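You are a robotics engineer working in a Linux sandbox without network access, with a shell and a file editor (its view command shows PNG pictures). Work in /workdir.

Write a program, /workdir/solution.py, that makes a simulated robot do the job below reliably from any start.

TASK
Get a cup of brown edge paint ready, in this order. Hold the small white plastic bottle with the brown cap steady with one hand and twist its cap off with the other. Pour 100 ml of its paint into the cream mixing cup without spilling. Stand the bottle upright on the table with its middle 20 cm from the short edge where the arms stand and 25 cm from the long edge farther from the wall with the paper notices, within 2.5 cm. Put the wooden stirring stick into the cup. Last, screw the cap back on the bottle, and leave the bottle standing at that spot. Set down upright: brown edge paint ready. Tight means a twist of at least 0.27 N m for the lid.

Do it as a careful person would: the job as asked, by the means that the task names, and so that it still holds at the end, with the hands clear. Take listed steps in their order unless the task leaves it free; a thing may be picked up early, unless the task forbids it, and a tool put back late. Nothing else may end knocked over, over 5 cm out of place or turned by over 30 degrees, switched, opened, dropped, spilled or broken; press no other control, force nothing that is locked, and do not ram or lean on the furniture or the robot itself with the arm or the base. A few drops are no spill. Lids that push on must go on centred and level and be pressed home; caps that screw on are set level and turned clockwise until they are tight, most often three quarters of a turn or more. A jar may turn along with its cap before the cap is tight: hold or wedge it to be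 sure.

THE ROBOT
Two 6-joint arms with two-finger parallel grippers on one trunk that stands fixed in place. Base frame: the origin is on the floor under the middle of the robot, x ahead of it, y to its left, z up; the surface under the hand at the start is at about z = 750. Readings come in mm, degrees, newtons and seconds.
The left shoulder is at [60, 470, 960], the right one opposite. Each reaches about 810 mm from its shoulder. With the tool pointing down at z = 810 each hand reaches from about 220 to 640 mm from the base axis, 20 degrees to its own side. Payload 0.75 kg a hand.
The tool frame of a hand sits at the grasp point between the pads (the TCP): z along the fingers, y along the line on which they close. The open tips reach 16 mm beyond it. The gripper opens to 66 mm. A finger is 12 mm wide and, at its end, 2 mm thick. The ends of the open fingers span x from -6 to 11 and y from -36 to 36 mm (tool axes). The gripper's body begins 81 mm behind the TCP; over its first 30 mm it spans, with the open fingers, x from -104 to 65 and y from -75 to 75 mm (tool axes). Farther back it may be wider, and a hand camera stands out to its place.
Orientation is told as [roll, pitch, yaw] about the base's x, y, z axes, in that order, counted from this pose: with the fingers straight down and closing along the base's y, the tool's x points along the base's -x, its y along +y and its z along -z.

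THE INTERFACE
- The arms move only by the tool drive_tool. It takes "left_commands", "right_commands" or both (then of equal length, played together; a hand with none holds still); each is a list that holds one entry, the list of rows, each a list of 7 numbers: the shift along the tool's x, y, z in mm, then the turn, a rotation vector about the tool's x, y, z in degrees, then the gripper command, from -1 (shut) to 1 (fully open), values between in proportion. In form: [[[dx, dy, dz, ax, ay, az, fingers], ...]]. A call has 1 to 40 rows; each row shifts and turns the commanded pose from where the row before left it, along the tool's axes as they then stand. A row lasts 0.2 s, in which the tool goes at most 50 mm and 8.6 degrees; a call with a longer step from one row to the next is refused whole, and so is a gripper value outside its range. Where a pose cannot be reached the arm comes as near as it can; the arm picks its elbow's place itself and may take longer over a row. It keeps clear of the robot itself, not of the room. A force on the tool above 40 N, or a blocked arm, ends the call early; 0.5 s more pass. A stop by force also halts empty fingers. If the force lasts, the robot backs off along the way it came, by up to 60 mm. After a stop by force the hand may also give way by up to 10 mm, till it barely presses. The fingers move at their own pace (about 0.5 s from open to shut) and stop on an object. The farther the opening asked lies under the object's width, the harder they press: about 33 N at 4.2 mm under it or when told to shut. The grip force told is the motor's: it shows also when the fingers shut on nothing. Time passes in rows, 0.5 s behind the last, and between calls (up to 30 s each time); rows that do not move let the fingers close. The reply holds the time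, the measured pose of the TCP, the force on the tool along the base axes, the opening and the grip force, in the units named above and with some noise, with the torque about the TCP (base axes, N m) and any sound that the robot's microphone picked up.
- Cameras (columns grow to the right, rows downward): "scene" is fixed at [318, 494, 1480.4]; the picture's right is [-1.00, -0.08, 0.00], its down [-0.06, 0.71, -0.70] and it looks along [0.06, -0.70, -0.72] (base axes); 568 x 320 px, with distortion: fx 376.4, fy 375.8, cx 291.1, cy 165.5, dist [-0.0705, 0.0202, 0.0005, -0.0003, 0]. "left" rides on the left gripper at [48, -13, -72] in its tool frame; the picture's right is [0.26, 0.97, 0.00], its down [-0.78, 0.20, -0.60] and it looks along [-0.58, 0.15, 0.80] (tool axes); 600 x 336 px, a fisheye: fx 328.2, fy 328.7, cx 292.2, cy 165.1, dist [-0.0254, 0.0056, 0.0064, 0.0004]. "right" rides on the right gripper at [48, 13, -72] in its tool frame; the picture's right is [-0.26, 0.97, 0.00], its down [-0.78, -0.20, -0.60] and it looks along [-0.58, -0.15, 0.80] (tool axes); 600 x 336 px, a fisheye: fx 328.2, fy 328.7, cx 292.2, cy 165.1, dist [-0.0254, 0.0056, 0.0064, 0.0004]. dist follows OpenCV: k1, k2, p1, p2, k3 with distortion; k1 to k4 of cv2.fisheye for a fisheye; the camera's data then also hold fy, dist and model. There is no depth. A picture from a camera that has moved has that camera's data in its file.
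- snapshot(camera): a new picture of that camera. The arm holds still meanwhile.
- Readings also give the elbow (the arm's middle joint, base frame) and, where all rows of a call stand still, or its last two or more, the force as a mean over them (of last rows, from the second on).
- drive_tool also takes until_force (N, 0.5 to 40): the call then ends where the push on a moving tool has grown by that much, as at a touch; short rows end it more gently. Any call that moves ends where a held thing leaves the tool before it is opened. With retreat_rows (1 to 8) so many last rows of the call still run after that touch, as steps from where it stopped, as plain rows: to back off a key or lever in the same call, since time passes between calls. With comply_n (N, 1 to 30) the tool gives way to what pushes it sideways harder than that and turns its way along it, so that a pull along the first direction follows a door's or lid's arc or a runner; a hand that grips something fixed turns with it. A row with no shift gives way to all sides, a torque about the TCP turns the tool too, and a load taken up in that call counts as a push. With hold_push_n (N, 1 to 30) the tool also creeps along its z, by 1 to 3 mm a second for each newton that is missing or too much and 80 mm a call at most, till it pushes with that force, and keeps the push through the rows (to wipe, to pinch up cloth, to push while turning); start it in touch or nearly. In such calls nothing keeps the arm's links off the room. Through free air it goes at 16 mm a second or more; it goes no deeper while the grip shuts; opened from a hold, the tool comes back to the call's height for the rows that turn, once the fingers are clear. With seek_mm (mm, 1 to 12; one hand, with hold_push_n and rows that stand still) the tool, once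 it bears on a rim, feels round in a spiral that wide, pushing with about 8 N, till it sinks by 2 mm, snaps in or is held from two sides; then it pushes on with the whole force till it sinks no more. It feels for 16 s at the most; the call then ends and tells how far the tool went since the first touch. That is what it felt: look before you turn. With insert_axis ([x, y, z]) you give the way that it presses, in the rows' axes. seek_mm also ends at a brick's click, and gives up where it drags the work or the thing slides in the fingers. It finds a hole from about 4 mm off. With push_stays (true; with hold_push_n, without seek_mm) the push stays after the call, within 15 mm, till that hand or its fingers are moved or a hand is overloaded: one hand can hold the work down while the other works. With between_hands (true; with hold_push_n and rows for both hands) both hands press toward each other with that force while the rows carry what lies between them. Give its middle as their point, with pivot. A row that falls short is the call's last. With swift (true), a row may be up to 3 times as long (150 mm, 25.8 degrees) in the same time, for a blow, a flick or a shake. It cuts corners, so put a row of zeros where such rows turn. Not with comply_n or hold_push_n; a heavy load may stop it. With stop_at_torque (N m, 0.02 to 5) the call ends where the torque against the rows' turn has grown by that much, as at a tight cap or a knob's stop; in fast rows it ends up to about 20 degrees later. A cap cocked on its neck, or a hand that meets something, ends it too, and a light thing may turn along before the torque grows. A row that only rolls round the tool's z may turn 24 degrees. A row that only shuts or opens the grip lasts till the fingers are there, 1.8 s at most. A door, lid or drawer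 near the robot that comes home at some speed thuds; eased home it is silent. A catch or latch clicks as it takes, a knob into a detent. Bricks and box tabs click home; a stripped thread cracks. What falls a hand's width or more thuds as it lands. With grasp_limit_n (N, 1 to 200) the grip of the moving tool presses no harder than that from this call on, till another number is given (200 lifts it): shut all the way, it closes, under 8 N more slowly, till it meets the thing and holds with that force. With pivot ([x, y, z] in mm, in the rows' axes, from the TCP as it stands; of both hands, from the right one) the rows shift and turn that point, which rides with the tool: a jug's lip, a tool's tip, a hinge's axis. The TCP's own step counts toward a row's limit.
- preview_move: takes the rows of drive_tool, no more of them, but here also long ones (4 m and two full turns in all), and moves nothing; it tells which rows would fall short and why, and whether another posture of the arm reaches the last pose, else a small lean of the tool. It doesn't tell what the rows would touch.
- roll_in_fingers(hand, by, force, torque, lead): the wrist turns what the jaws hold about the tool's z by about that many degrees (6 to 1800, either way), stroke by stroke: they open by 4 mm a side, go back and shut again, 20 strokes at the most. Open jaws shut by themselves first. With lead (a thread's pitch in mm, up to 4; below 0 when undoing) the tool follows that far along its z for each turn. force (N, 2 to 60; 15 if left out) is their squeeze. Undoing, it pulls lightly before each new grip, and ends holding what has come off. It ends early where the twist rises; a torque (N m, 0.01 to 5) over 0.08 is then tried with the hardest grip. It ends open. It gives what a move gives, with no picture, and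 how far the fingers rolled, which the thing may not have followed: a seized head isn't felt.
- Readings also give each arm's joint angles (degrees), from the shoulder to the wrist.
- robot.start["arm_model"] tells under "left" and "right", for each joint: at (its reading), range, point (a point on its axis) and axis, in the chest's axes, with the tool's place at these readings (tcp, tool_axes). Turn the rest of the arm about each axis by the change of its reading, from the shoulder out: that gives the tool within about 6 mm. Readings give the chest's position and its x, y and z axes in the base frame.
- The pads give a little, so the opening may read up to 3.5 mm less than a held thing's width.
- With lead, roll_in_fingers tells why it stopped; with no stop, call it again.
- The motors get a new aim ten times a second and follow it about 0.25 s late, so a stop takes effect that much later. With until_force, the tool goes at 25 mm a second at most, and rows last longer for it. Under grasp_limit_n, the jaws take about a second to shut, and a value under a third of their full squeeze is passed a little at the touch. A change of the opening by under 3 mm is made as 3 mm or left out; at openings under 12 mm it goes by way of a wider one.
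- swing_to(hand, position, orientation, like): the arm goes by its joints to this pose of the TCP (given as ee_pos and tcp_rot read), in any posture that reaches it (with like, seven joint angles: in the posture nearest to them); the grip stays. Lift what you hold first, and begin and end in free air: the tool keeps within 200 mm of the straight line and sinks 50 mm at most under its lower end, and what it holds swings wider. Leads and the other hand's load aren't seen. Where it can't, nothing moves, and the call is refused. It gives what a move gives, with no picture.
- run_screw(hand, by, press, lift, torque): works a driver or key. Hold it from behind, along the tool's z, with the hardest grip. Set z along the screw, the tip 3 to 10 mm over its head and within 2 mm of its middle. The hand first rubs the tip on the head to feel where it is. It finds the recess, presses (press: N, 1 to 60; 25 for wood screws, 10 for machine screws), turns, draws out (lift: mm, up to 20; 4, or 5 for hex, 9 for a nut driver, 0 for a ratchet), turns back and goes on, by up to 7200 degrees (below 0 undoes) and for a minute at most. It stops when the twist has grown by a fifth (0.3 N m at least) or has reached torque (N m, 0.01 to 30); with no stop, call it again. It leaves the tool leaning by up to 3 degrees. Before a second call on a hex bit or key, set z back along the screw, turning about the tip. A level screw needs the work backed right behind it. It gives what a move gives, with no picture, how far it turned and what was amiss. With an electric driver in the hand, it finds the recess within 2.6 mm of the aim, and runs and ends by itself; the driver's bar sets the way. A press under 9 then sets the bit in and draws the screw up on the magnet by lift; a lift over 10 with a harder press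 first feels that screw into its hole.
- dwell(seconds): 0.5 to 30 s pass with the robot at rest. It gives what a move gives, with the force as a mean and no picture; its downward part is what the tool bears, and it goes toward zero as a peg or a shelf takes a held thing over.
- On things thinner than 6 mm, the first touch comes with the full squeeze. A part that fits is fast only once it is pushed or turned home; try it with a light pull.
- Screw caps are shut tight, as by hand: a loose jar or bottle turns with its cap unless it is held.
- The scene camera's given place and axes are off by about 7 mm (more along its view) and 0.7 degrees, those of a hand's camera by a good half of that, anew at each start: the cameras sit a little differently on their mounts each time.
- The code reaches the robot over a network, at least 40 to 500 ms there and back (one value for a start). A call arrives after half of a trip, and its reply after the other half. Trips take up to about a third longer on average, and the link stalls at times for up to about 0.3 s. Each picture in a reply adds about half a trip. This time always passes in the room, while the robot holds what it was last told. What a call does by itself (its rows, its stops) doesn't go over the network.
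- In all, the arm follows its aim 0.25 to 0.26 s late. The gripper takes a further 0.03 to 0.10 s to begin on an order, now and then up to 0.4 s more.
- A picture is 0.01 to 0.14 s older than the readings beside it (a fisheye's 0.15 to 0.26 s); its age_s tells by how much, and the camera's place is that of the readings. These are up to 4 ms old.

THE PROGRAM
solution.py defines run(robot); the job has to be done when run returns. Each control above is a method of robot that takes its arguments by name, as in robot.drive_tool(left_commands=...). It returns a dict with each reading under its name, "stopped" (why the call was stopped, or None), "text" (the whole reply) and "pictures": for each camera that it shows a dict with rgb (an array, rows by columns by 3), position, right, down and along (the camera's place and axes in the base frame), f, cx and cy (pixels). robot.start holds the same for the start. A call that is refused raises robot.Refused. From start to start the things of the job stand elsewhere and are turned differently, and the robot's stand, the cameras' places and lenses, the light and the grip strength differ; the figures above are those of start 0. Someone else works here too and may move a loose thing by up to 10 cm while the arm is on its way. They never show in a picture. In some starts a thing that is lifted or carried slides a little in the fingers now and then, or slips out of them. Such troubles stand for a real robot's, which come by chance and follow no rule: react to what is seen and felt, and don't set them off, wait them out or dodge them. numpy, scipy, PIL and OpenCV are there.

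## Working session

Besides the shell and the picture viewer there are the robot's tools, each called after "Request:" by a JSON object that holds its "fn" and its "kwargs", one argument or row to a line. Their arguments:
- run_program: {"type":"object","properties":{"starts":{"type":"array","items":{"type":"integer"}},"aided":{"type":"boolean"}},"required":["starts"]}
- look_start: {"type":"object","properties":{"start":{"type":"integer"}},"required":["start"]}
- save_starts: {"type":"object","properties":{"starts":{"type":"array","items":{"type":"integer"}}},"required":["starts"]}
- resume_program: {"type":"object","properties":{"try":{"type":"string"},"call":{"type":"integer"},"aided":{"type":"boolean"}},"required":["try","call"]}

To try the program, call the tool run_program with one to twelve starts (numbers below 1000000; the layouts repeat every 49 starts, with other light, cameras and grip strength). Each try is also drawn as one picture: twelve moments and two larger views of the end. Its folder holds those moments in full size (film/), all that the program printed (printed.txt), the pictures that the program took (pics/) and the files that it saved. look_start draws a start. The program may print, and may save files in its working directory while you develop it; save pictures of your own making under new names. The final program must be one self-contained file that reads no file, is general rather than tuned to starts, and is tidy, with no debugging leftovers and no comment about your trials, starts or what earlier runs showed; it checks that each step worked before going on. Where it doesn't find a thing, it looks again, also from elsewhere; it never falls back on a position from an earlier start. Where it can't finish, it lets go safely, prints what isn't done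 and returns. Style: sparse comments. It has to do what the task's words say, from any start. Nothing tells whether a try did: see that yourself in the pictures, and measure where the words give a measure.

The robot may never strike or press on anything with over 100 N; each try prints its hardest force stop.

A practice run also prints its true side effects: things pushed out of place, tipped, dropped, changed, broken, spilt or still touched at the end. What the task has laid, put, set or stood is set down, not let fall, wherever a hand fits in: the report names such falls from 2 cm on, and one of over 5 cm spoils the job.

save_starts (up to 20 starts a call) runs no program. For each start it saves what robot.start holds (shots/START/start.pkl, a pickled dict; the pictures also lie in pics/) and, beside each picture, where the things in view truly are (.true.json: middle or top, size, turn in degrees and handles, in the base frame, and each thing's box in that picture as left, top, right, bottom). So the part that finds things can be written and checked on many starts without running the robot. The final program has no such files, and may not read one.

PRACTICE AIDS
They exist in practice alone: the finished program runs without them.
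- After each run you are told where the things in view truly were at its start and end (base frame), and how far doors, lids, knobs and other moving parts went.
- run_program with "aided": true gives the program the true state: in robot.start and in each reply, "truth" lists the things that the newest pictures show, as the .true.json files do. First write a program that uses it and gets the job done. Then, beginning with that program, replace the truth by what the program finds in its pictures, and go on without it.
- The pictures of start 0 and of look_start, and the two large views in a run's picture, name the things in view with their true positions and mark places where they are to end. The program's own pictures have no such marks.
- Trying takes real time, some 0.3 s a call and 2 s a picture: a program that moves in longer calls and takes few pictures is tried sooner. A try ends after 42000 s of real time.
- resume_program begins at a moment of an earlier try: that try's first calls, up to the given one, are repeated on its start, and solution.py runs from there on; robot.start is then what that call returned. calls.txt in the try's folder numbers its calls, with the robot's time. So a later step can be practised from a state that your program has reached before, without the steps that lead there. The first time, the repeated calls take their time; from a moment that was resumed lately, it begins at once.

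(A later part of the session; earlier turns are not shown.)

```bash
cd /workdir/dev; wc -l *.py; cat motion.py
```

```text
    14 an1.py
    62 base.py
    40 body.py
    29 cal1.py
    30 cal2.py
     5 ed.py
    43 env.py
    63 fing.py
   229 finish.py
   262 job.py
    27 lib.py
    28 logw.py
    12 lst.py
    10 m2.py
    68 mock.py
    11 mos.py
   289 motion.py
    21 notes.py
    19 ov.py
   101 plan.py
   286 shapes.py
   397 steps.py
    10 t1.py
    18 t2.py
     9 t3.py
    32 t4.py
    16 t5.py
    17 t6.py
    26 t7.py
    16 t8.py
    19 t9.py
   158 vision.py
    44 wrap.py
    34 x3.py
    56 x4.py
    39 x5.py
    15 x6.py
  2555 total
import collections
import itertools
import math

import cv2
import numpy as np

UP = np.array([0.0, 0.0, 1.0])
DOWN = np.diag([-1.0, 1.0, -1.0])
NOTHING = np.zeros((0, 4))


def rot(v):
    return cv2.Rodrigues(np.radians(np.asarray(v, float)))[0]


def rotvec(R):
    w = np.array([R[2, 1] - R[1, 2], R[0, 2] - R[2, 0], R[1, 0] - R[0, 1]]) / 2
    s, c = np.linalg.norm(w), (np.trace(R) - 1) / 2
    if s < 1e-4 and c < 0:
        return np.degrees(cv2.Rodrigues(R)[0].ravel())
    return w * math.degrees(math.atan2(s, c)) / max(s, 1e-12)


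def rx(a):
    c, s = math.cos(math.radians(a)), math.sin(math.radians(a))
    return np.array([[1, 0, 0], [0, c, -s], [0, s, c]])


def ry(a):
    c, s = math.cos(math.radians(a)), math.sin(math.radians(a))
    return np.array([[c, 0, s], [0, 1, 0], [-s, 0, c]])


def rz(a):
    c, s = math.cos(math.radians(a)), math.sin(math.radians(a))
    return np.array([[c, -s, 0], [s, c, 0], [0, 0, 1]])


def unit(v):
    v = np.asarray(v, float)
    return v / np.maximum(np.linalg.norm(v, axis=-1, keepdims=True), 1e-12)


def norm(v):
    return float(np.linalg.norm(v))


def between(a, b):
    """The least turn that takes direction a to direction b."""
    w = np.cross(a, b)
    return rot(unit(w) * math.degrees(math.atan2(norm(w), a @ b)))


def bearing(v):
    return math.degrees(math.atan2(v[1], v[0]))


def aim(heading, pitch, roll=0.0):
    """Tool axes with z toward heading, pitched down, and the camera underneath."""
    return rz(heading) @ ry(pitch - 90) @ DOWN @ rz(roll)


def wrap(a):
    return (a + 180.0) % 360.0 - 180.0


class Stuck(Exception):
    pass


class Arm:
    FLANGE = np.array([[0.0, 0, 1], [0, 1, 0], [-1, 0, 0]])
    UPPER, FORE, HAND, CRANK = 305.9, 300.0, 200.0, 11.31
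    LOW = np.array([-172.0, -100, 16, -172, -102, -172])
    HIGH = np.array([172.0, 68, 170, 172, 123, 172])
    LAG = np.array([[-0.15, -0.55, -0.65, -0.25, 0.05, -0.25], [0.15, 1.6, 0.35, 0.25, 0.5, 0.25]])
    SPREAD = np.array([0.25, 1.1, 0.5, 0.3, 0.5, 0.3])
    FINE = np.array([0.05, 0.07, 0.1, 0.2, 0.2, 0.2])
    SHORT = "a pose was out of reach"

    def __init__(self, robot, name):
        self.robot, self.name = robot, name
        self.sign = np.array([-1, 1, 1, -1, 1, -1]) if name == "left" else np.ones(6)
        self.shoulder = np.array([60.0, 470.0 if name == "left" else -470.0, 960.0])
        self.fingers, self.lag, self.offset = 1.0, self.LAG.copy(), np.zeros(6)
        self.other, self.holds, self.load = None, None, NOTHING
        self.read(robot.start)
        self.resync()

    def forward(self, q):
        turn = rz(q[0])
        elbow = self.shoulder + self.UPPER * (turn @ ry(q[1] + self.CRANK - 90))[:, 0]
        fore = turn @ ry(q[1] + q[2] - 90)
        R = fore @ rx(q[3]) @ ry(q[4]) @ rx(q[5]) @ self.FLANGE
        return elbow + self.FORE * fore[:, 0] + self.HAND * R[:, 2], R

    def inverse(self, p, R, near):
        d = p - self.HAND * R[:, 2] - self.shoulder
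        bend = math.acos(max(-1, min(1, (d @ d - self.UPPER**2 - self.FORE**2) / (2 * self.UPPER * self.FORE))))
        rise = math.atan2(d[2], math.hypot(d[0], d[1])) + math.atan2(self.FORE * math.sin(bend), self.UPPER + self.FORE * math.cos(bend))
        arm = [bearing(d), 90 - self.CRANK - math.degrees(rise), math.degrees(bend) + self.CRANK]
        W = (rz(arm[0]) @ ry(arm[1] + arm[2] - 90)).T @ R @ self.FLANGE.T
        b = math.degrees(math.acos(max(-1, min(1, W[0, 0]))))
        a, c = math.degrees(math.atan2(W[1, 0], -W[2, 0])), math.degrees(math.atan2(W[0, 1], W[0, 2]))
        wrists = np.array([(a, b, c), (a + 180, -b, c + 180)])
        wrists[:, ::2] = near[3::2] + wrap(wrists[:, ::2] - near[3::2])
        return np.r_[arm, wrists[np.abs(wrists - near[3:]).sum(1).argmin()]]

    def fk(self, q):
        """The tool's true pose at these joint readings, which are off by self.offset."""
        return self.forward(q + self.offset)

    def ik(self, p, R, near):
        q = self.inverse(p, R, near + self.offset) - self.offset
        return q if (q > self.LOW).all() and (q < self.HIGH).all() else None

    def balls(self, q=None, width=None, load=None):
        q = self.q if q is None else q
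        p, R = self.fk(q)
        elbow = self.shoulder + self.UPPER * (rz(q[0]) @ ry(q[1] + self.CRANK - 90))[:, 0]
        hand = hand_balls(self.width if width is None else width, np.sign(self.shoulder[1]))
        return np.vstack([chain(p - self.HAND * R[:, 2], elbow, [32, 38, 42, 32, 28, 28, 32, 42]),
                          chain(elbow, self.shoulder, [42, 40, 36, 36, 36, 45]), placed(np.vstack([hand, self.load if load is None else load]), p, R)])

    def strain(self, path):
        """A cost for nearing a straight wrist, a straight elbow or a joint's end."""
        q = np.array(path)
        ends = np.maximum(0, 9 - np.minimum(q - self.LOW, self.HIGH - q)).sum(1)
        return float((np.maximum(0, 22 - np.abs(q[:, 4])) + 0.6 * np.maximum(0, 45 - q[:, 2]) + 2 * ends).max())

    def traces(self, poses, start):
        """Joint paths through the poses: onward from start, or else one for each posture of the wrist."""
        firsts = [start]
        if start is None:
            q = self.inverse(*poses[0], np.zeros(6))
            firsts = [wrap(q), wrap(q * [1, 1, 1, 1, -1, 1] + [0, 0, 0, 180, 0, 180])]
        for q in firsts:
            path = []
            for p, R in poses:
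                q, last = self.ik(p, R, q), q
                if q is None or np.abs(q - last).max() > 70:
                    break
                path.append(q)
            else:
                yield path

    def folded(self, inward):
        return np.array([inward * self.sign[0], -40, 135, 0, 80, np.clip(self.goal[5], -90, 90)])

    def detours(self, start, q):
        """Joint paths to q, more or less raised, on which the wrist is only straightened while it does not turn."""
        if start[4] * q[4] > 200 or np.abs(q - start)[[3, 5]].max() < 25:
            yield [start, q]
        for raised in itertools.product((0, 12, 25, 40), repeat=2):
            ends = np.array([start, q]) - np.outer(raised, [0, 1, 0, 0, 0, 0])
            side, spare = np.sign(ends[:, 4]), np.maximum(np.abs(ends[:, 4]) - 20, 0)
            ends[:, 1], ends[:, 4] = np.maximum(ends[:, 1], -70), side * (20 + spare)
            if side[0] == side[1]:
                yield [start, *ends, q]
            for share in (spare[0] / max(spare.sum(), 1), 0, 1) if side[0] != side[1] else ():
                middle = np.tile(ends[0] + share * (ends[1] - ends[0]), (2, 1))
                middle[:, 4] = 20 * side
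                yield [start, ends[0], *middle, ends[1], q]

    def read(self, reply):
        roll, pitch, yaw = reply[self.name + "_tcp_rot"]
        joints = np.delete(np.array(reply[self.name + "_joint angles"], float), 2) * self.sign
        self.q = self.inverse(np.array(reply[self.name + "_ee_pos"], float), rz(yaw) @ ry(pitch) @ rx(roll) @ DOWN, joints)
        self.p, self.R = self.fk(self.q)
        self.reply, self.width = reply, reply[self.name + "_grip_width"]
        self.twist = -np.array(reply[self.name + "_torque"]) @ self.R[:, 2]
        self.force = np.array(reply.get(self.name + "_mean force", reply[self.name + "_ft_force"]), float)  #D

    def call(self, control, **arguments):
        reply = getattr(self.robot, control)(**arguments)
        self.read(reply)
        self.other.read(reply)

    def resync(self):
        self.cmd, self.goal = self.q.copy(), self.q.copy()

    def rows(self, path):
        rows, last = [], self.cmd
        for q in path:
            (p, R), (p1, R1) = self.forward(last), self.forward(q)
            n = int(max(np.linalg.norm(p1 - p) / 46, np.linalg.norm(rotvec(R.T @ R1)) / 8.3)) + 1
            for step in np.linspace(last, q, n + 1)[1:]:
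                p1, R1 = self.forward(step)
                rows.append([*map(float, R.T @ (p1 - p)), *map(float, rotvec(R.T @ R1)), float(self.fingers)])
                p, R = p1, R1
            last = q
        return rows

    def play(self, path, **options):
        """Run a path of joint commands; tells why it was stopped, if it was."""
        rows = self.rows(path)
        for i in range(0, len(rows), 40):
            self.call("drive_tool", **{self.name + "_commands": [rows[i:i + 40]]}, **options)
            if self.reply["stopped"]:
                self.resync()
                return self.reply["stopped"]
            if any("out of reach" in key for key in self.reply):
                note("FELL SHORT", self.reply["text"][-400:])  #D
                self.cmd, self.goal = self.q - self.lag.mean(0), self.q.copy()
                return self.SHORT
        self.cmd = np.array(path[-1])
        if np.abs(self.cmd - self.q).max() > 25:
            self.cmd, self.goal = [self.inverse(*self.forward(q), self.q) for q in (self.cmd, self.goal)]
        return None

    def pace(self, points, speed, turn):
        """Resample a chain of joint positions into rows, easing in and out."""
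        points = np.array(points)
        # A straight wrist is passed within one row, as no row may end there.
        for i in np.flatnonzero(points[:-1, 4] * points[1:, 4] < 0):
            a, b = points[i:i + 2]
            over = np.tile(a + (b - a) * a[4] / (a[4] - b[4]), (2, 1))
            over[:, 4] = 3.9 * np.sign([a[4], b[4]])
            return np.vstack([self.pace([*points[:i + 1], over[0]], speed, turn), over[1], self.pace([over[1], *points[i + 1:]], speed, turn)])
        fine = np.vstack([np.linspace(a, b, max(2, int(np.abs(b - a).max() / 2) + 2))[:-1]
                          for a, b in zip(points, points[1:])] + [points[-1:]])
        poses = [self.fk(q) for q in fine]
        cost = [max(np.linalg.norm(b[0] - a[0]) / speed, np.linalg.norm(rotvec(a[1].T @ b[1])) / turn,
                    np.abs(qb - qa).max() / 9, 1e-6) for a, b, qa, qb in zip(poses, poses[1:], fine, fine[1:])]
        along = np.r_[0, np.cumsum(cost)]
        n = int(math.ceil(along[-1])) + (2 if along[-1] > 0.6 else 0)
        steps = np.minimum(np.minimum(np.arange(1, n + 1), np.arange(n, 0, -1)) / 2.5, 1)
        at = np.cumsum(steps) / steps.sum() * along[-1]
        return np.array([np.interp(at, along, fine[:, j]) for j in range(6)]).T

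    def line(self, q, p, R):
        p0, R0 = self.fk(q)
        turn = rotvec(R0.T @ R)
        n = int(max(np.linalg.norm(p - p0) / 8, np.linalg.norm(turn) / 3)) + 1
        path = [q]
        for t in np.arange(1, n + 1) / n:
            q = self.ik(p0 + t * (p - p0), R0 @ rot(t * turn), q)
            if q is None:
                return None
            path.append(q)
        return path

    def drive(self, path, free=True, **options):
        """Lead each joint by the lag that its friction causes, and in free air learn that lag."""
        at, command, way, commands = self.q, self.cmd, np.zeros(6), []
        turned = at
        for q in path:
            step = np.sign(q - at) * (np.abs(q - at) > self.FINE)
            turned = np.where(step * way < 0, at, turned)
            way, at = np.where(step != 0, step, way), np.where(step != 0, q, at)
            command = np.where(step > 0, q - self.lag[0], np.where(step < 0, q - self.lag[1], command))
            commands.append(command)
        self.goal = np.array(path[-1])
        stopped = self.play(commands, **options)
        if free and not stopped:
            short = at - self.q
            stuck = (self.q - turned) * way < 0.05
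            change = np.where(stuck, way * np.maximum(np.abs(short), 0.08 * (self.LAG[1] - self.LAG[0])), 0.7 * short)
            self.lag = np.clip(self.lag - change * [way > 0, way < 0], self.LAG - self.SPREAD, self.LAG + self.SPREAD)
        return stopped

    def follow(self, points, speed=30.0, turn=6.0, **options):
        return self.drive(self.pace([self.goal, *points], speed, turn), **options)

    def go(self, p, R=None, settle=0.0, **options):
        path = self.line(self.goal, np.asarray(p, float), self.fk(self.goal)[1] if R is None else R)
        if path is None:
            raise Stuck(f"the {self.name} hand cannot reach {np.round(p)}")
        stopped = self.follow(path[1:], **options)
        if settle and not stopped:
            self.settle(settle)
        return stopped

    def settle(self, tolerance=1.0, tries=5):
        p, R = self.fk(self.goal)
        for _ in range(tries):
            if np.linalg.norm(self.p - p) < tolerance and np.linalg.norm(rotvec(R.T @ self.R)) < 0.6 * tolerance:
                break
            self.drive([self.goal])

    def relax(self):
        """Command the middle of each joint's friction band, so that the arm does not creep."""
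        self.play([self.q - self.lag.mean(0)])
        self.goal = self.q.copy()

    def grip(self, opening, rows=1, **options):
        self.fingers = float(np.clip(opening / 33.0 - 1, -1, 1))
        return self.play([self.cmd] * rows, **options)
```

```bash
cd /workdir/dev; cat body.py plan.py
```

```text
BODY_BALLS = 25


def hand_balls(width, side):
    """Balls (x, y, z, radius) that cover a gripper, in its tool frame."""
    finger = [(3, 2, 11, 5.5), (3, 4.5, 1, 8.5), *[(3 + s * x, y, z, r) for s in (1, -1) for x, y, z, r in
                                                    ((5, 8, -12, 9), (10, 12, -26, 11), (16, 17, -44, 14), (14, 19, -62, 14))]]
    body = [*[(0, y, -87, 23) for y in (-58, -32, 0, 32, 58)], (0, 0, -105, 35), (-85, 0, -108, 33), (-50, 0, -112, 20),
            (54, -13 * side, -80, 16), (0, 0, -145, 32), (0, 0, -190, 32)]
    return np.array(body + [(x, s * (width / 2 + y), z, r) for s in (1, -1) for x, y, z, r in finger], float)


def placed(balls, p, R):
    return np.c_[balls[:, :3] @ R.T + p, balls[:, 3]]


def chain(a, b, radii):
    return np.c_[np.linspace(a, b, len(radii)), radii]


def bottle_balls(mouth, axis):
    depths, radii = np.array([[7, 22, 50, 68, 88, 108, 128], [17, 19, 29, 30, 30, 30, 31]])
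    return np.c_[mouth - np.outer(depths, axis), radii]


def post_gap(balls, top, radius):
    out, above = np.linalg.norm(balls[:, :2] - top[:2], axis=1) - radius, balls[:, 2] - top[2]
    return (np.hypot(np.maximum(out, 0), np.maximum(above, 0)) + np.minimum(np.maximum(out, above), 0) - balls[:, 3]).min()


def ball_gap(a, b):
    return (np.linalg.norm(a[:, None, :3] - b[:, :3], axis=-1) - a[:, 3:] - b[:, 3]).min()


def in_sight(eye, P, balls):
    rays, centres = P - eye, balls[:, :3] - eye
    share = np.clip(rays @ centres.T / (rays * rays).sum(1)[:, None], 0, 1)
    return (np.linalg.norm(share[..., None] * rays[:, None] - centres, axis=-1) > balls[:, 3]).all(1)


class Room:
    """Where the things are, and how the arms get round them."""

    def __init__(self, robot):
        self.robot, self.left, self.right = robot, Arm(robot, "left"), Arm(robot, "right")
        self.left.other, self.right.other = self.right, self.left
        self.arms = {"left": self.left, "right": self.right}
        self.mouth = self.cup = self.stick = self.handle = None

    def gap(self, arm, q, other, width=None, load=None, touching=()):
        balls = arm.balls(q, width, load)
        low = balls[:BODY_BALLS] if "table" in touching else balls
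        outside = np.maximum(np.maximum(PLATFORM[0] - balls[:, :3], balls[:, :3] - PLATFORM[1]), 0)
        # Beyond the strip of table that the job uses lie other things, to be passed well above.
        floor = TABLE + np.clip(-330 - low[:, 1], 0, 110)
        gaps = [2 * (low[:, 2] - low[:, 3] - floor).min() + 5, (np.linalg.norm(outside, axis=1) - balls[:, 3]).min() + 8]
        if "arm" not in touching:
            gaps.append(ball_gap(balls, other) - 5)
        if self.cup is not None and "cup" not in touching:
            gaps.append(post_gap(balls, self.cup, 35))
        if self.mouth is not None and "bottle" not in (*touching, arm.holds, arm.other.holds):
            gaps += [post_gap(balls, self.mouth + 3 * UP, 17), post_gap(balls, self.mouth - 36 * UP, 28)]
        if self.handle is not None:
            gaps.append(post_gap(balls, self.handle, 28))
        return min(gaps)

    def rank(self, arm, choices, need=10, want=40, start=None, other=None, **how):
        """Of choices (cost, poses, tag), the one with the best joint path, as (cost, path, tag), or None."""
        other, best = arm.other.balls() if other is None else other, None
        paths = [(cost + arm.strain(path) + 0.02 * np.abs(path[0] - arm.goal).sum(), path, tag)
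                 for cost, poses, tag in choices for path in arm.traces(poses, start)]
        for cost, path, tag in sorted(paths, key=lambda choice: choice[0]):
            if best and cost >= best[0]:
                break
            gap = want
            for q in path[::-1]:
                gap = min(gap, self.gap(arm, q, other, **how))
                if gap < need:
                    break
            if gap >= need and (not best or cost + want - gap < best[0]):
                best = cost + want - gap, path, tag
                self.last_gap = gap  #D
        return best

    def plan(self, arm, choices, purpose, **how):
        best = self.rank(arm, choices, **how)
        if best is None:
            raise Stuck(f"the {arm.name} hand finds no clear way to {purpose}")
        note("plan", purpose, round(best[0]), "gap", round(self.last_gap), best[1][-1].round())  #D
        return best[1:]

    def way(self, arm, q, paths):
        """The best of these joint paths to q, if one is clear."""
        other, best = arm.other.balls(), None
        ends = [self.gap(arm, end, other) for end in (arm.goal, q)]
        for length, path in sorted(((np.abs(np.diff(path, axis=0)) @ [1, 1, 1, 0.3, 0.3, 0.3]).sum(), np.array(path).tolist()) for path in paths):
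            if best and length >= best[0]:
                break
            steps = arm.pace(path, 25, 10)
            places = np.array([arm.fk(step)[0] for step in steps])
            wanted = np.minimum(45, np.min([end + 0.25 * np.linalg.norm(places - arm.fk(at)[0], axis=1)
                                            for end, at in zip(ends, (arm.goal, q))], 0))
            gaps = np.array([self.gap(arm, step, other) for step in steps])
            cost = length + 6 * max((wanted - gaps).max(), 0)
            if gaps.min() > min(12, min(ends) - 4) and (not best or cost < best[0]):
                best = cost, path

    def travel(self, arm, q):
        for _ in range(3):
            home = arm.folded(-15)
            roundabout = (a + b[1:] for a, b in itertools.product(list(arm.detours(arm.goal, home))[::4], list(arm.detours(home, q))[::3]))
            path = self.way(arm, q, arm.detours(arm.goal, q)) or self.way(arm, q, roundabout)
            if not path:
                raise Stuck(f"the {arm.name} hand finds no clear way")
            stopped = arm.follow(path[1:], speed=36, turn=8)
            if stopped != Arm.SHORT:
                break
        self.check(arm, stopped)

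    def check(self, arm, stopped):
        if stopped:
            raise Stuck(f"the {arm.name} hand was stopped: {stopped}")

    def park(self, arm):
        """Fold the arm where it hides least of the table from the scene camera."""
        eye, table = np.array(self.robot.start["pictures"]["scene"]["position"]), grid([450, -40, TABLE + 50], [250, 250, 0], 50)
        self.travel(arm, max(map(arm.folded, (10, -15, 35)), key=lambda q: in_sight(eye, table, arm.balls(q)).mean()))

    def viewpoints(self, arm, target, distances, rises, azimuths, spots=((0, -0.17),)):
        """Tool poses from which the hand's camera has the target at one of those spots of its picture."""
        eye, axes = arm.camera
        for spot, distance, rise, azimuth in itertools.product(spots, distances, rises, azimuths):
            ray, back = unit([*spot, 1]) @ axes, rz(azimuth) @ ry(-rise)[:, 0]
            first = between(ray, -back)
            for spin in range(0, 360, 20):
                R = rot(spin * back) @ first
                if R[2, 2] < -0.15:
                    yield target + distance * back - R @ eye, R
```

```bash
cd /workdir/dev; cat steps.py
```

```text
GRASP, CAP_DEPTH, STICK_GRIP = 72.0, 7.0, 57.0
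TWIST, WRIST_SPRING = 0.43, 0.19
TILTS = np.array([0, 15, 30, 45, 55, 62, 70, 78, 86, 94, 102, 114.0])
HELD_ML = np.array([[40, 52, 60, 68, 72, 76, 80, 84, 88, 92, 96, 100, 104, 114], [320, 285, 260, 238, 223, 200, 166, 127, 89, 55, 28, 14, 6, -14.0]])


def withdrawn(R, length):
    """The way back from a grip on the bottle: straight up from the cap, level and then rising from its side."""
    if R[2, 2] < -0.5:
        return length * UP
    return max(0, 0.5 * length - 15) * UP - length * unit(R[:, 2] * [1, 1, 0])


class Job(Watch):
    def side_grasps(self, mouth, pitches={9: 9, 14: 14}):
        for off, pitch in itertools.product(range(-80, 81, 3), pitches):
            R = aim(bearing(mouth - self.left.shoulder) + off, pitch)
            yield 0.1 * abs(off) + pitches[pitch], [(mouth - GRASP * UP + withdrawn(R, back), R) for back in (85, 48, 20, -5)], R

    def grasp_cost(self, mouth, **pitches):
        best = self.rank(self.left, self.side_grasps(mouth, **pitches), need=6, width=66, touching=("bottle", "arm"))
        return best[0] if best else 200

    def pitches(self):
        """The left hand's pitch on the bottle is kept till it stands at its spot, so it has to suit that, too."""
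        return {pitch: self.grasp_cost(self.stand(), pitches={pitch: pitch}) for pitch in (9, 14)}

    def stand(self):
        """The spot, or a place just beside it where the cup leaves too little room for the hand."""
        spot = self.spot()
        if self.grasp_cost(spot) < 45:
            return spot
        places = [spot, *[spot + off * rz(azimuth)[:, 0] for off in (6, 12) for azimuth in range(0, 360, 30)]]
        return min(places, key=lambda place: min(self.grasp_cost(place), 200) + 0.8 * norm(place - spot))

    def cap_grasps(self, leans, wrist=None):
        arm, cap = self.right, self.mouth + CAP_SEAT * UP
        for lean in leans:
            for heading in bearing(cap - arm.shoulder) + (np.arange(-30, 31, 15) if lean else np.arange(0, 360, 4)):
                R = aim(heading, 90 - lean)
                poses = [(cap - CAP_DEPTH * R[:, 2] + high * UP, R) for high in (70, 30, 0)]
                q = arm.ik(*poses[-1], np.array([0, 0, 0, 0, 90, 0]))
                if q is not None:
                    yield lean + (0 if wrist is None else 3 * abs(q[5] - wrist)), poses, R

    def under_right(self, mouth):
        return norm((mouth - self.right.shoulder)[:2]) < 556

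    def work_spot(self):
        """The nearest free place that suits both hands."""
        places = grid(self.mouth, [240, 240, 0], 12)
        away = lambda point: np.linalg.norm((places - point)[:, :2], axis=1)
        good = self.on_table(places, 60, 330) & (away(self.right.shoulder) < 540) & (away(self.left.shoulder) < 735)
        good &= (away(self.cup) > 105) & (away(self.spot()) > 40)
        if self.handle is None:
            self.seek("stick", self.right)
            good &= np.all([away(point) > 45 for point in stick_outline(self.stick)[0]], 0)
        for i in np.argsort(away(self.mouth) + np.maximum(0, 160 - away(self.cup))):
            if good[i] and self.grasp_cost(places[i]) < 42:
                return places[i]
        raise Stuck("there is no free place for the bottle")

    def close_on_bottle(self, arm, widths):
        arm.relax()
        arm.grip(0)
        note("closed", arm.name, arm.width)  #D
        if not widths[0] < arm.width < widths[1]:
            arm.grip(66)
            return False
        arm.mouth, arm.up = (self.mouth - arm.p) @ arm.R, UP @ arm.R
        arm.holds, arm.load = "bottle", bottle_balls(arm.mouth, arm.up)
        self.bottle_put(self.mouth)
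        self.look(arm.name)  #D
        return True

    def find_again(self, name, arm):
        self.park(arm)
        self.seek(name, arm)

    def take_bottle(self):
        arm = self.left
        arm.grip(66)
        for _ in range(6):
            aimed = self.mouth.copy()
            path, R = self.plan(arm, self.side_grasps(aimed, self.pitches()), "the bottle", need=4, touching=("bottle",))
            self.travel(arm, path[0])
            if not self.sight_bottle(arm, 130):
                self.find_again("bottle", arm)
                continue
            if self.cup_moved() or norm((self.mouth - aimed)[:2]) > 15:
                continue
            for back, reach in ((48, 10), (24, 10), (-2, 0)):
                self.check(arm, arm.go(self.mouth - GRASP * UP + withdrawn(R, back), R, speed=10, settle=1.0))
                if reach and not self.sight_bottle(arm, reach):
                    break
            else:
                if self.close_on_bottle(arm, (46, 58)):
                    return
            self.back_off(arm)
        raise Stuck("the bottle could not be gripped")

    def back_off(self, arm, length=85):
        p, R = arm.fk(arm.goal)
        path = next(arm.traces([(p + withdrawn(R, back), R) for back in np.linspace(0, length, 7)], arm.goal), None)
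        self.check(arm, arm.follow(path, speed=12) if path else "out of reach")

    def reach_cap(self, leans, wrist=None):
        """Bring the open right hand round the cap."""
        arm = self.right
        for _ in range(6):
            aimed = self.mouth.copy()
            path, R = self.plan(arm, self.cap_grasps(leans, wrist), "the cap", touching=("bottle", "arm"))
            self.travel(arm, path[0])
            if not self.sight_bottle(arm, 130):
                self.find_again("bottle", arm)
                continue
            if norm((self.mouth - aimed)[:2]) > 15:
                continue
            for high, tolerance in ((35, 1.0), (0, 0.7), (0, 0.5), (0, 0.5)):
                target = self.mouth + CAP_SEAT * UP - CAP_DEPTH * R[:, 2] + high * UP
                if norm((target - arm.p) * [1, 1, 0.5]) < 0.7:
                    break
                self.check(arm, arm.go(target, R, speed=8, settle=tolerance))
                arm.relax()
                if not self.sight_bottle(arm, 10):
                    break
            if norm(self.mouth + CAP_SEAT * UP - CAP_DEPTH * R[:, 2] - arm.p) < 2.5:
                return
            self.back_off(arm, 50)
        raise Stuck("the cap could not be reached")

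    def upright(self, arm):
        R = arm.fk(arm.goal)[1]
        return between(R @ arm.up, UP) @ R

    def carries(self, arm, end, turn):
        """Poses that take the bottle upright to end, past the cup or over it."""
        p, R = arm.fk(arm.goal)
        start, R = p + R @ arm.mouth, self.upright(arm)
        for lift in (28, 120):
            z = max(TABLE + BOTTLE + lift, min(start[2], end[2]))
            n = int(max(norm(end - start) / 25, abs(turn) / 8)) + 2
            places = [(*start[:2], z)], np.linspace((*start[:2], z), (*end[:2], z), n)[1:], np.linspace((*end[:2], z), end, 4)[1:]
            turns = [0, *np.linspace(0, turn, n)[1:], turn, turn, turn]
            yield lift / 5, [(place - rz(a) @ R @ arm.mouth, rz(a) @ R) for place, a in zip(np.vstack(places), turns)]

    def carry(self, arm, place):
        """Stand the held bottle with its mouth at place, and keep hold of it."""
        def choices():
            for turn in range(-100, 101, 4):
                R = rz(turn) @ self.upright(arm)
                poses = [(place - R @ arm.mouth + withdrawn(R, back), R) for back in (-4, 45, 85)]
                away = self.rank(arm, [(0, poses, None)], need=4, width=66, load=NOTHING, touching=("arm", "bottle"))
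                for cost, poses in self.carries(arm, place + 15 * UP, turn) if away else ():
                    yield cost + 0.05 * abs(turn) + away[0], poses, None

        path, _ = self.plan(arm, choices(), "carry the bottle", need=5, start=arm.goal, touching=("table",))
        self.check(arm, arm.follow(path, speed=18, turn=4))
        arm.settle(1.5)
        self.look(arm.name)  #D
        if not self.press_down(arm, 20, 40):
            raise Stuck("the bottle does not come to rest on the table")
        self.bottle_put(arm.p + arm.R @ arm.mouth)

    def press_down(self, arm, first, most):
        """Lower the hand till it falls short of its command, and tell whether it did."""
        p = arm.fk(arm.goal)[0]
        for depth in range(first, most + 1, 3):
            self.check(arm, arm.go(p - depth * UP, speed=4, free=False))
            note("down", depth, (arm.p - p).round(1), arm.force.round())  #D
            if arm.p[2] > p[2] - depth + 3.5:
                arm.relax()
                return True
        return False

    def let_go(self, arm):
        arm.relax()
        arm.grip(66, rows=2)
        arm.holds, arm.load = None, NOTHING
        self.back_off(arm, 85 if arm is self.left else 50)

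    def carry_by_cap(self, place):
        arm = self.right
        self.reach_cap((0, 15, 30, 45))
        if not self.close_on_bottle(arm, (28, 36)):
            raise Stuck("the bottle could not be taken by its cap")
        self.carry(arm, place)
        self.let_go(arm)
        self.sight_bottle(arm, 36)
        self.park(arm)

    def hold_bottle(self):
        """End with the left hand holding the bottle on the table, where the right hand can stand over it."""
        if self.capped and self.grasp_cost(self.mouth) > 52:
            self.carry_by_cap(self.work_spot())
        place = None if self.under_right(self.mouth) else self.work_spot()
        self.take_bottle()
        if not self.under_right(self.mouth):
            self.carry(self.left, self.work_spot() if place is None else place)

    def roll(self, angle, step=8.0, **options):
        """Turn the right hand about its own axis, clockwise from above."""
        arm, rows = self.right, math.ceil(abs(angle) / step)
        arm.goal = arm.goal + [0, 0, 0, 0, 0, angle]
        return arm.play(arm.cmd + np.outer(np.arange(1, rows + 1) / rows, [0, 0, 0, 0, 0, angle]), **options)

    def shift_grip(self, angle):
        arm = self.right
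        arm.relax()
        arm.grip(50, rows=2)
        self.check(arm, self.roll(angle))
        arm.grip(0)

    def pull_cap(self):
        """Lift the cap, unless the bottle follows it."""
        arm, p, level = self.right, self.right.p, self.left.p[2]
        for lift in (10, 18, 26):
            stopped = arm.go(p + lift * UP, speed=4, free=False)
            note("pulled", arm.p - p, self.left.p[2] - level)  #D
            if stopped or self.left.p[2] > level + 2.5:
                break
            if arm.p[2] > p[2] + 11:
                return True
        arm.go(p, speed=4, free=False)
        return False

    def uncap(self):
        arm = self.right
        self.reach_cap((0,), 160)
        arm.grip(0)
        cap = (self.mouth + CAP_SEAT * UP - arm.p) @ arm.R
        for _ in range(4):
            note("cap width", arm.width)  #D
            if not 28 < arm.width < 36:
                raise Stuck("the cap is not between the fingers")
            stopped = self.roll(-166 - arm.goal[5])
            arm.relax()
            if not stopped and self.pull_cap():
                arm.holds, arm.load, self.capped = "cap", np.array([[*cap, 19]]), False
                self.back_off(arm, 40)
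                if not self.sight_bottle(arm, 10) or arm.width < 28:
                    raise Stuck("the bottle does not look open")
                return
            self.shift_grip(160 - arm.goal[5])
        raise Stuck("the cap does not come off")

    def pour_pose(self, R, tilt, high):
        """The left hand's pose with the bottle, upright at R, tilted to the hand's left and its lip so high over the cup."""
        ahead = unit(R[:, 2] * [1, 1, 0])
        out, turn = np.cross(UP, ahead), rot(-tilt * ahead)
        lip = self.cup + np.interp(tilt, [0, 30, 45, 55, 70], [-85, -55, -32, -12, 2]) * out - 6 * ahead + high * UP
        return lip - 13 * turn @ out - turn @ R @ self.left.mouth, turn @ R

    def pour_heights(self, R):
        """For each tilt, the lowest height of the lip at which bottle and hand stay clear of the cup."""
        balls, heights = np.vstack([hand_balls(self.left.width, 1), self.left.load]), []
        for tilt in TILTS:
            high, margin = np.interp(tilt, [0, 60, 90], [90, 40, 16]), np.interp(tilt, [45, 62], [15, 9])
            while post_gap(placed(balls, *self.pour_pose(R, tilt, high)), self.cup, 35) < margin:
                high += 2
            heights.append(high)
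        return np.maximum.accumulate(heights[::-1])[::-1]

    def plan_pour(self):
        """The way to the cup, the pose and heights for pouring, and a posture from which the right hand sees the paint rise."""
        left, right = self.left, self.right
        level, ways, mask = self.upright(left), [], self.field(right)
        heights = self.pour_heights(level)
        for turn in range(-100, 101, 5):
            R = rz(turn) @ level
            poses = [self.pour_pose(R, *at) for at in zip(TILTS, heights)]
            carries = [(*carry, None) for carry in self.carries(left, poses[0][0] + R @ left.mouth, turn)]
            carry = self.rank(left, carries, start=left.goal, touching=("arm", "table"))
            pour = carry and self.rank(left, [(0.05 * abs(turn), poses, None)], start=carry[1][-1], touching=("arm", "table", "cup"))
            if pour:
                ways.append((carry[0] + pour[0], carry[1], pour[1], R))
        for cost, carry, pour, R in sorted(ways, key=lambda way: way[0])[::3]:
            sweep = np.vstack([left.balls(q) for q in carry[::3] + pour[::2]])
            watch = self.rank(right, self.pour_views(mask, pour[-4]), need=18, other=sweep)
            if watch:
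                note("pour way", heights.round(), round(cost), round(watch[0]), round(self.last_gap), watch[2], pour[-4].round(), watch[1][0].round())  #D
                return carry, R, heights, watch[1][0]
        raise Stuck("there is no way to pour and watch")

    def pour_views(self, mask, q):
        left, right = self.left, self.right
        (p, R), balls = left.fk(q), left.balls(q)
        for azimuth, (distance, rise) in itertools.product(range(165, 360, 15), ((210, 59), (250, 59), (300, 58), (340, 52), (400, 50))):
            eye = self.cup + distance * rz(azimuth) @ ry(-rise)[:, 0]
            cup = Lathe(self.cup, UP, eye)
            line, rim = cup.arc(30, -47, 1.9, 4.4, 15)[0], cup_outline(cup)[0][::3]
            neck = bottle_outline(Lathe(p + R @ left.mouth, R @ left.up, eye), False)[0][:50:3]
            P = np.vstack([line, rim, neck])
            clear = np.r_[in_sight(eye, P[:-len(neck)], balls), in_sight(eye, neck, balls[:-len(left.load)])]
            weight = np.r_[np.full(len(line), 5), np.full(len(rim) + len(neck), 2)]
            if clear[:len(line)].sum() < 11:
                continue
            for at, turned in self.viewpoints(right, self.cup, [distance], [rise], [azimuth], ((-0.33, -0.3), (-0.6, -0.3))):
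                seen = clear & mask.sees((P - at) @ turned)
                yield weight @ ~seen + 0.15 * (distance - 210), [(at, turned)], (azimuth, distance, int(weight @ ~seen))

    def watch(self, rim):
        """From the right hand: the cup, the bottle's mouth if it shows, and the millilitres in the cup if they do."""
        left, view = self.left, self.look("right")
        mouth, axis = rim[0] + left.p + left.R @ left.mouth - self.cup, between(UP, rim[1]) @ left.R @ left.up
        found = find_bottle(view, grid(mouth, [18, 18, 9], 3), 3, False, axis)
        if found and found.share > 0.6:
            # The height is better known from the arm than from the apparent size.
            ray = found[0] - view.eye
            mouth, axis = found[0] + 0.6 * ray * (mouth[2] - found[0][2]) / ray[2], found[1]
        else:
            found = None
        view.hide_balls(bottle_balls(mouth, axis) + [0, 0, 0, 1])
        x, _, share, _ = fit(view, lambda x: cup_outline(Lathe(x[:3], lean(rim[1], x[3:]), view.eye)), [*rim[0], 0, 0], [3, 3, 1, 0.3, 0.3], (4, 2, 2))
        level = paint_level(view, x[:3], lean(rim[1], x[3:])) if share > 0.35 else None
        note("watch", view.rgb.shape[0] * 0, (x[:3] - rim[0]).round(1), round(share, 2), found and found.share, np.array(paint_level.last))  #D
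        return found and between(rim[1], UP) @ (mouth - x[:3]), level and millilitres(level)

    def bring_to_cup(self):
        """Place the right hand to watch the cup, and carry the bottle next to it."""
        self.cup_moved()
        for _ in range(4):
            carry, R, heights, q = self.plan_pour()
            self.travel(self.right, q)
            self.right.relax()
            view, aimed = self.look("right"), self.cup
            view.hide_balls(self.left.balls())
            rim = self.spot_cup(view, self.cup, 130)
            note("rim", rim and (rim[0], np.degrees(rim[1][:2]), self.cup, rim.share))  #D
            if not rim:
                self.find_again("cup", self.right)
            elif norm(self.cup - aimed) < 10:
                self.check(self.left, self.left.follow(carry, speed=16, turn=4))
                self.look("left")  #D
                return R, heights, rim
        raise Stuck("the cup does not stay in sight")

    def tilt_to(self, R, heights, tilt, **how):
        arm = self.left
        now = math.degrees(math.acos(min(1, (arm.fk(arm.goal)[1] @ arm.up)[2])))
        poses = [self.pour_pose(R, t, np.interp(t, TILTS, heights)) for t in np.linspace(now, tilt, int(abs(tilt - now) / 5) + 2)[1:]]
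        path = next(arm.traces(poses, arm.goal), None)
        self.check(arm, arm.follow(path, **how) if path else "out of reach")

    def pour(self, wanted=100.0):
        arm = self.left
        R, heights, rim = self.bring_to_cup()
        for tilt in (30, 45, 52):
            self.tilt_to(R, heights, tilt, speed=12, turn=4)
            arm.settle(2.0)
            offset, poured = self.watch(rim)
            if offset is not None:
                note("cup from lip", arm.p + arm.R @ arm.mouth - offset - self.cup)  #D
                self.cup = arm.p + arm.R @ arm.mouth - offset
        if poured is None:
            raise Stuck("the inside of the cup is not in sight")
        for _ in range(4):
            history, blind = [(arm.reply["clock"], poured)], 0
            while True:
                earlier = history[max(0, len(history) - 3)]
                flow = (poured - earlier[1]) / max(history[-1][0] - earlier[0], 1)
                note("pour", arm.reply["clock"], round(tilt, 1), round(poured, 1), round(flow, 1))  #D
                if poured + 0.7 * flow + 1.5 >= wanted or blind > 1 or (tilt >= TILTS[-1] and flow < 0.2):
                    break
                # The paint is thick: what it has yet to give at this tilt is some seconds' flow.
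                more = np.clip(0.45 * (wanted - poured - 2.5 * flow), 2, 11)
                tilt = min(tilt + 3, np.interp(more - np.interp(tilt, *HELD_ML), -HELD_ML[1], HELD_ML[0]))
                self.tilt_to(R, heights, tilt, speed=12, turn=4)
                offset, seen = self.watch(rim)
                if offset is not None:
                    self.cup[:2] += 0.4 * np.clip(arm.p + arm.R @ arm.mouth - offset - self.cup, -6, 6)[:2]
                blind = blind + 1 if seen is None else 0
                poured = max(poured - 2, seen or 0)
                history.append((arm.reply["clock"], poured))
            self.tilt_to(R, heights, max(tilt - 22, 50), speed=25, turn=8)
            arm.call("dwell", seconds=3)
            seen = [ml for ml in (self.watch(rim)[1] for _ in range(3)) if ml is not None]
            poured = np.median(seen) if seen else poured
            note("poured", seen)  #D
            if poured > wanted - 4 or tilt >= TILTS[-1]:
                break
            tilt -= 3
            self.tilt_to(R, heights, tilt, speed=12, turn=4)
        self.tilt_to(R, heights, 0, speed=14, turn=4)
        if abs(poured - wanted) > 10:
            self.faults.append(f"the cup holds about {poured:.0f} ml")

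    def stand_bottle(self):
        self.park(self.right)
        self.cup_moved()
        self.carry(self.left, self.stand())
        self.let_go(self.left)
        if not self.sight_bottle(self.left, 30):
            raise Stuck("the bottle does not stand at its spot")
        note("spot", self.spot(), self.mouth)  #D
```

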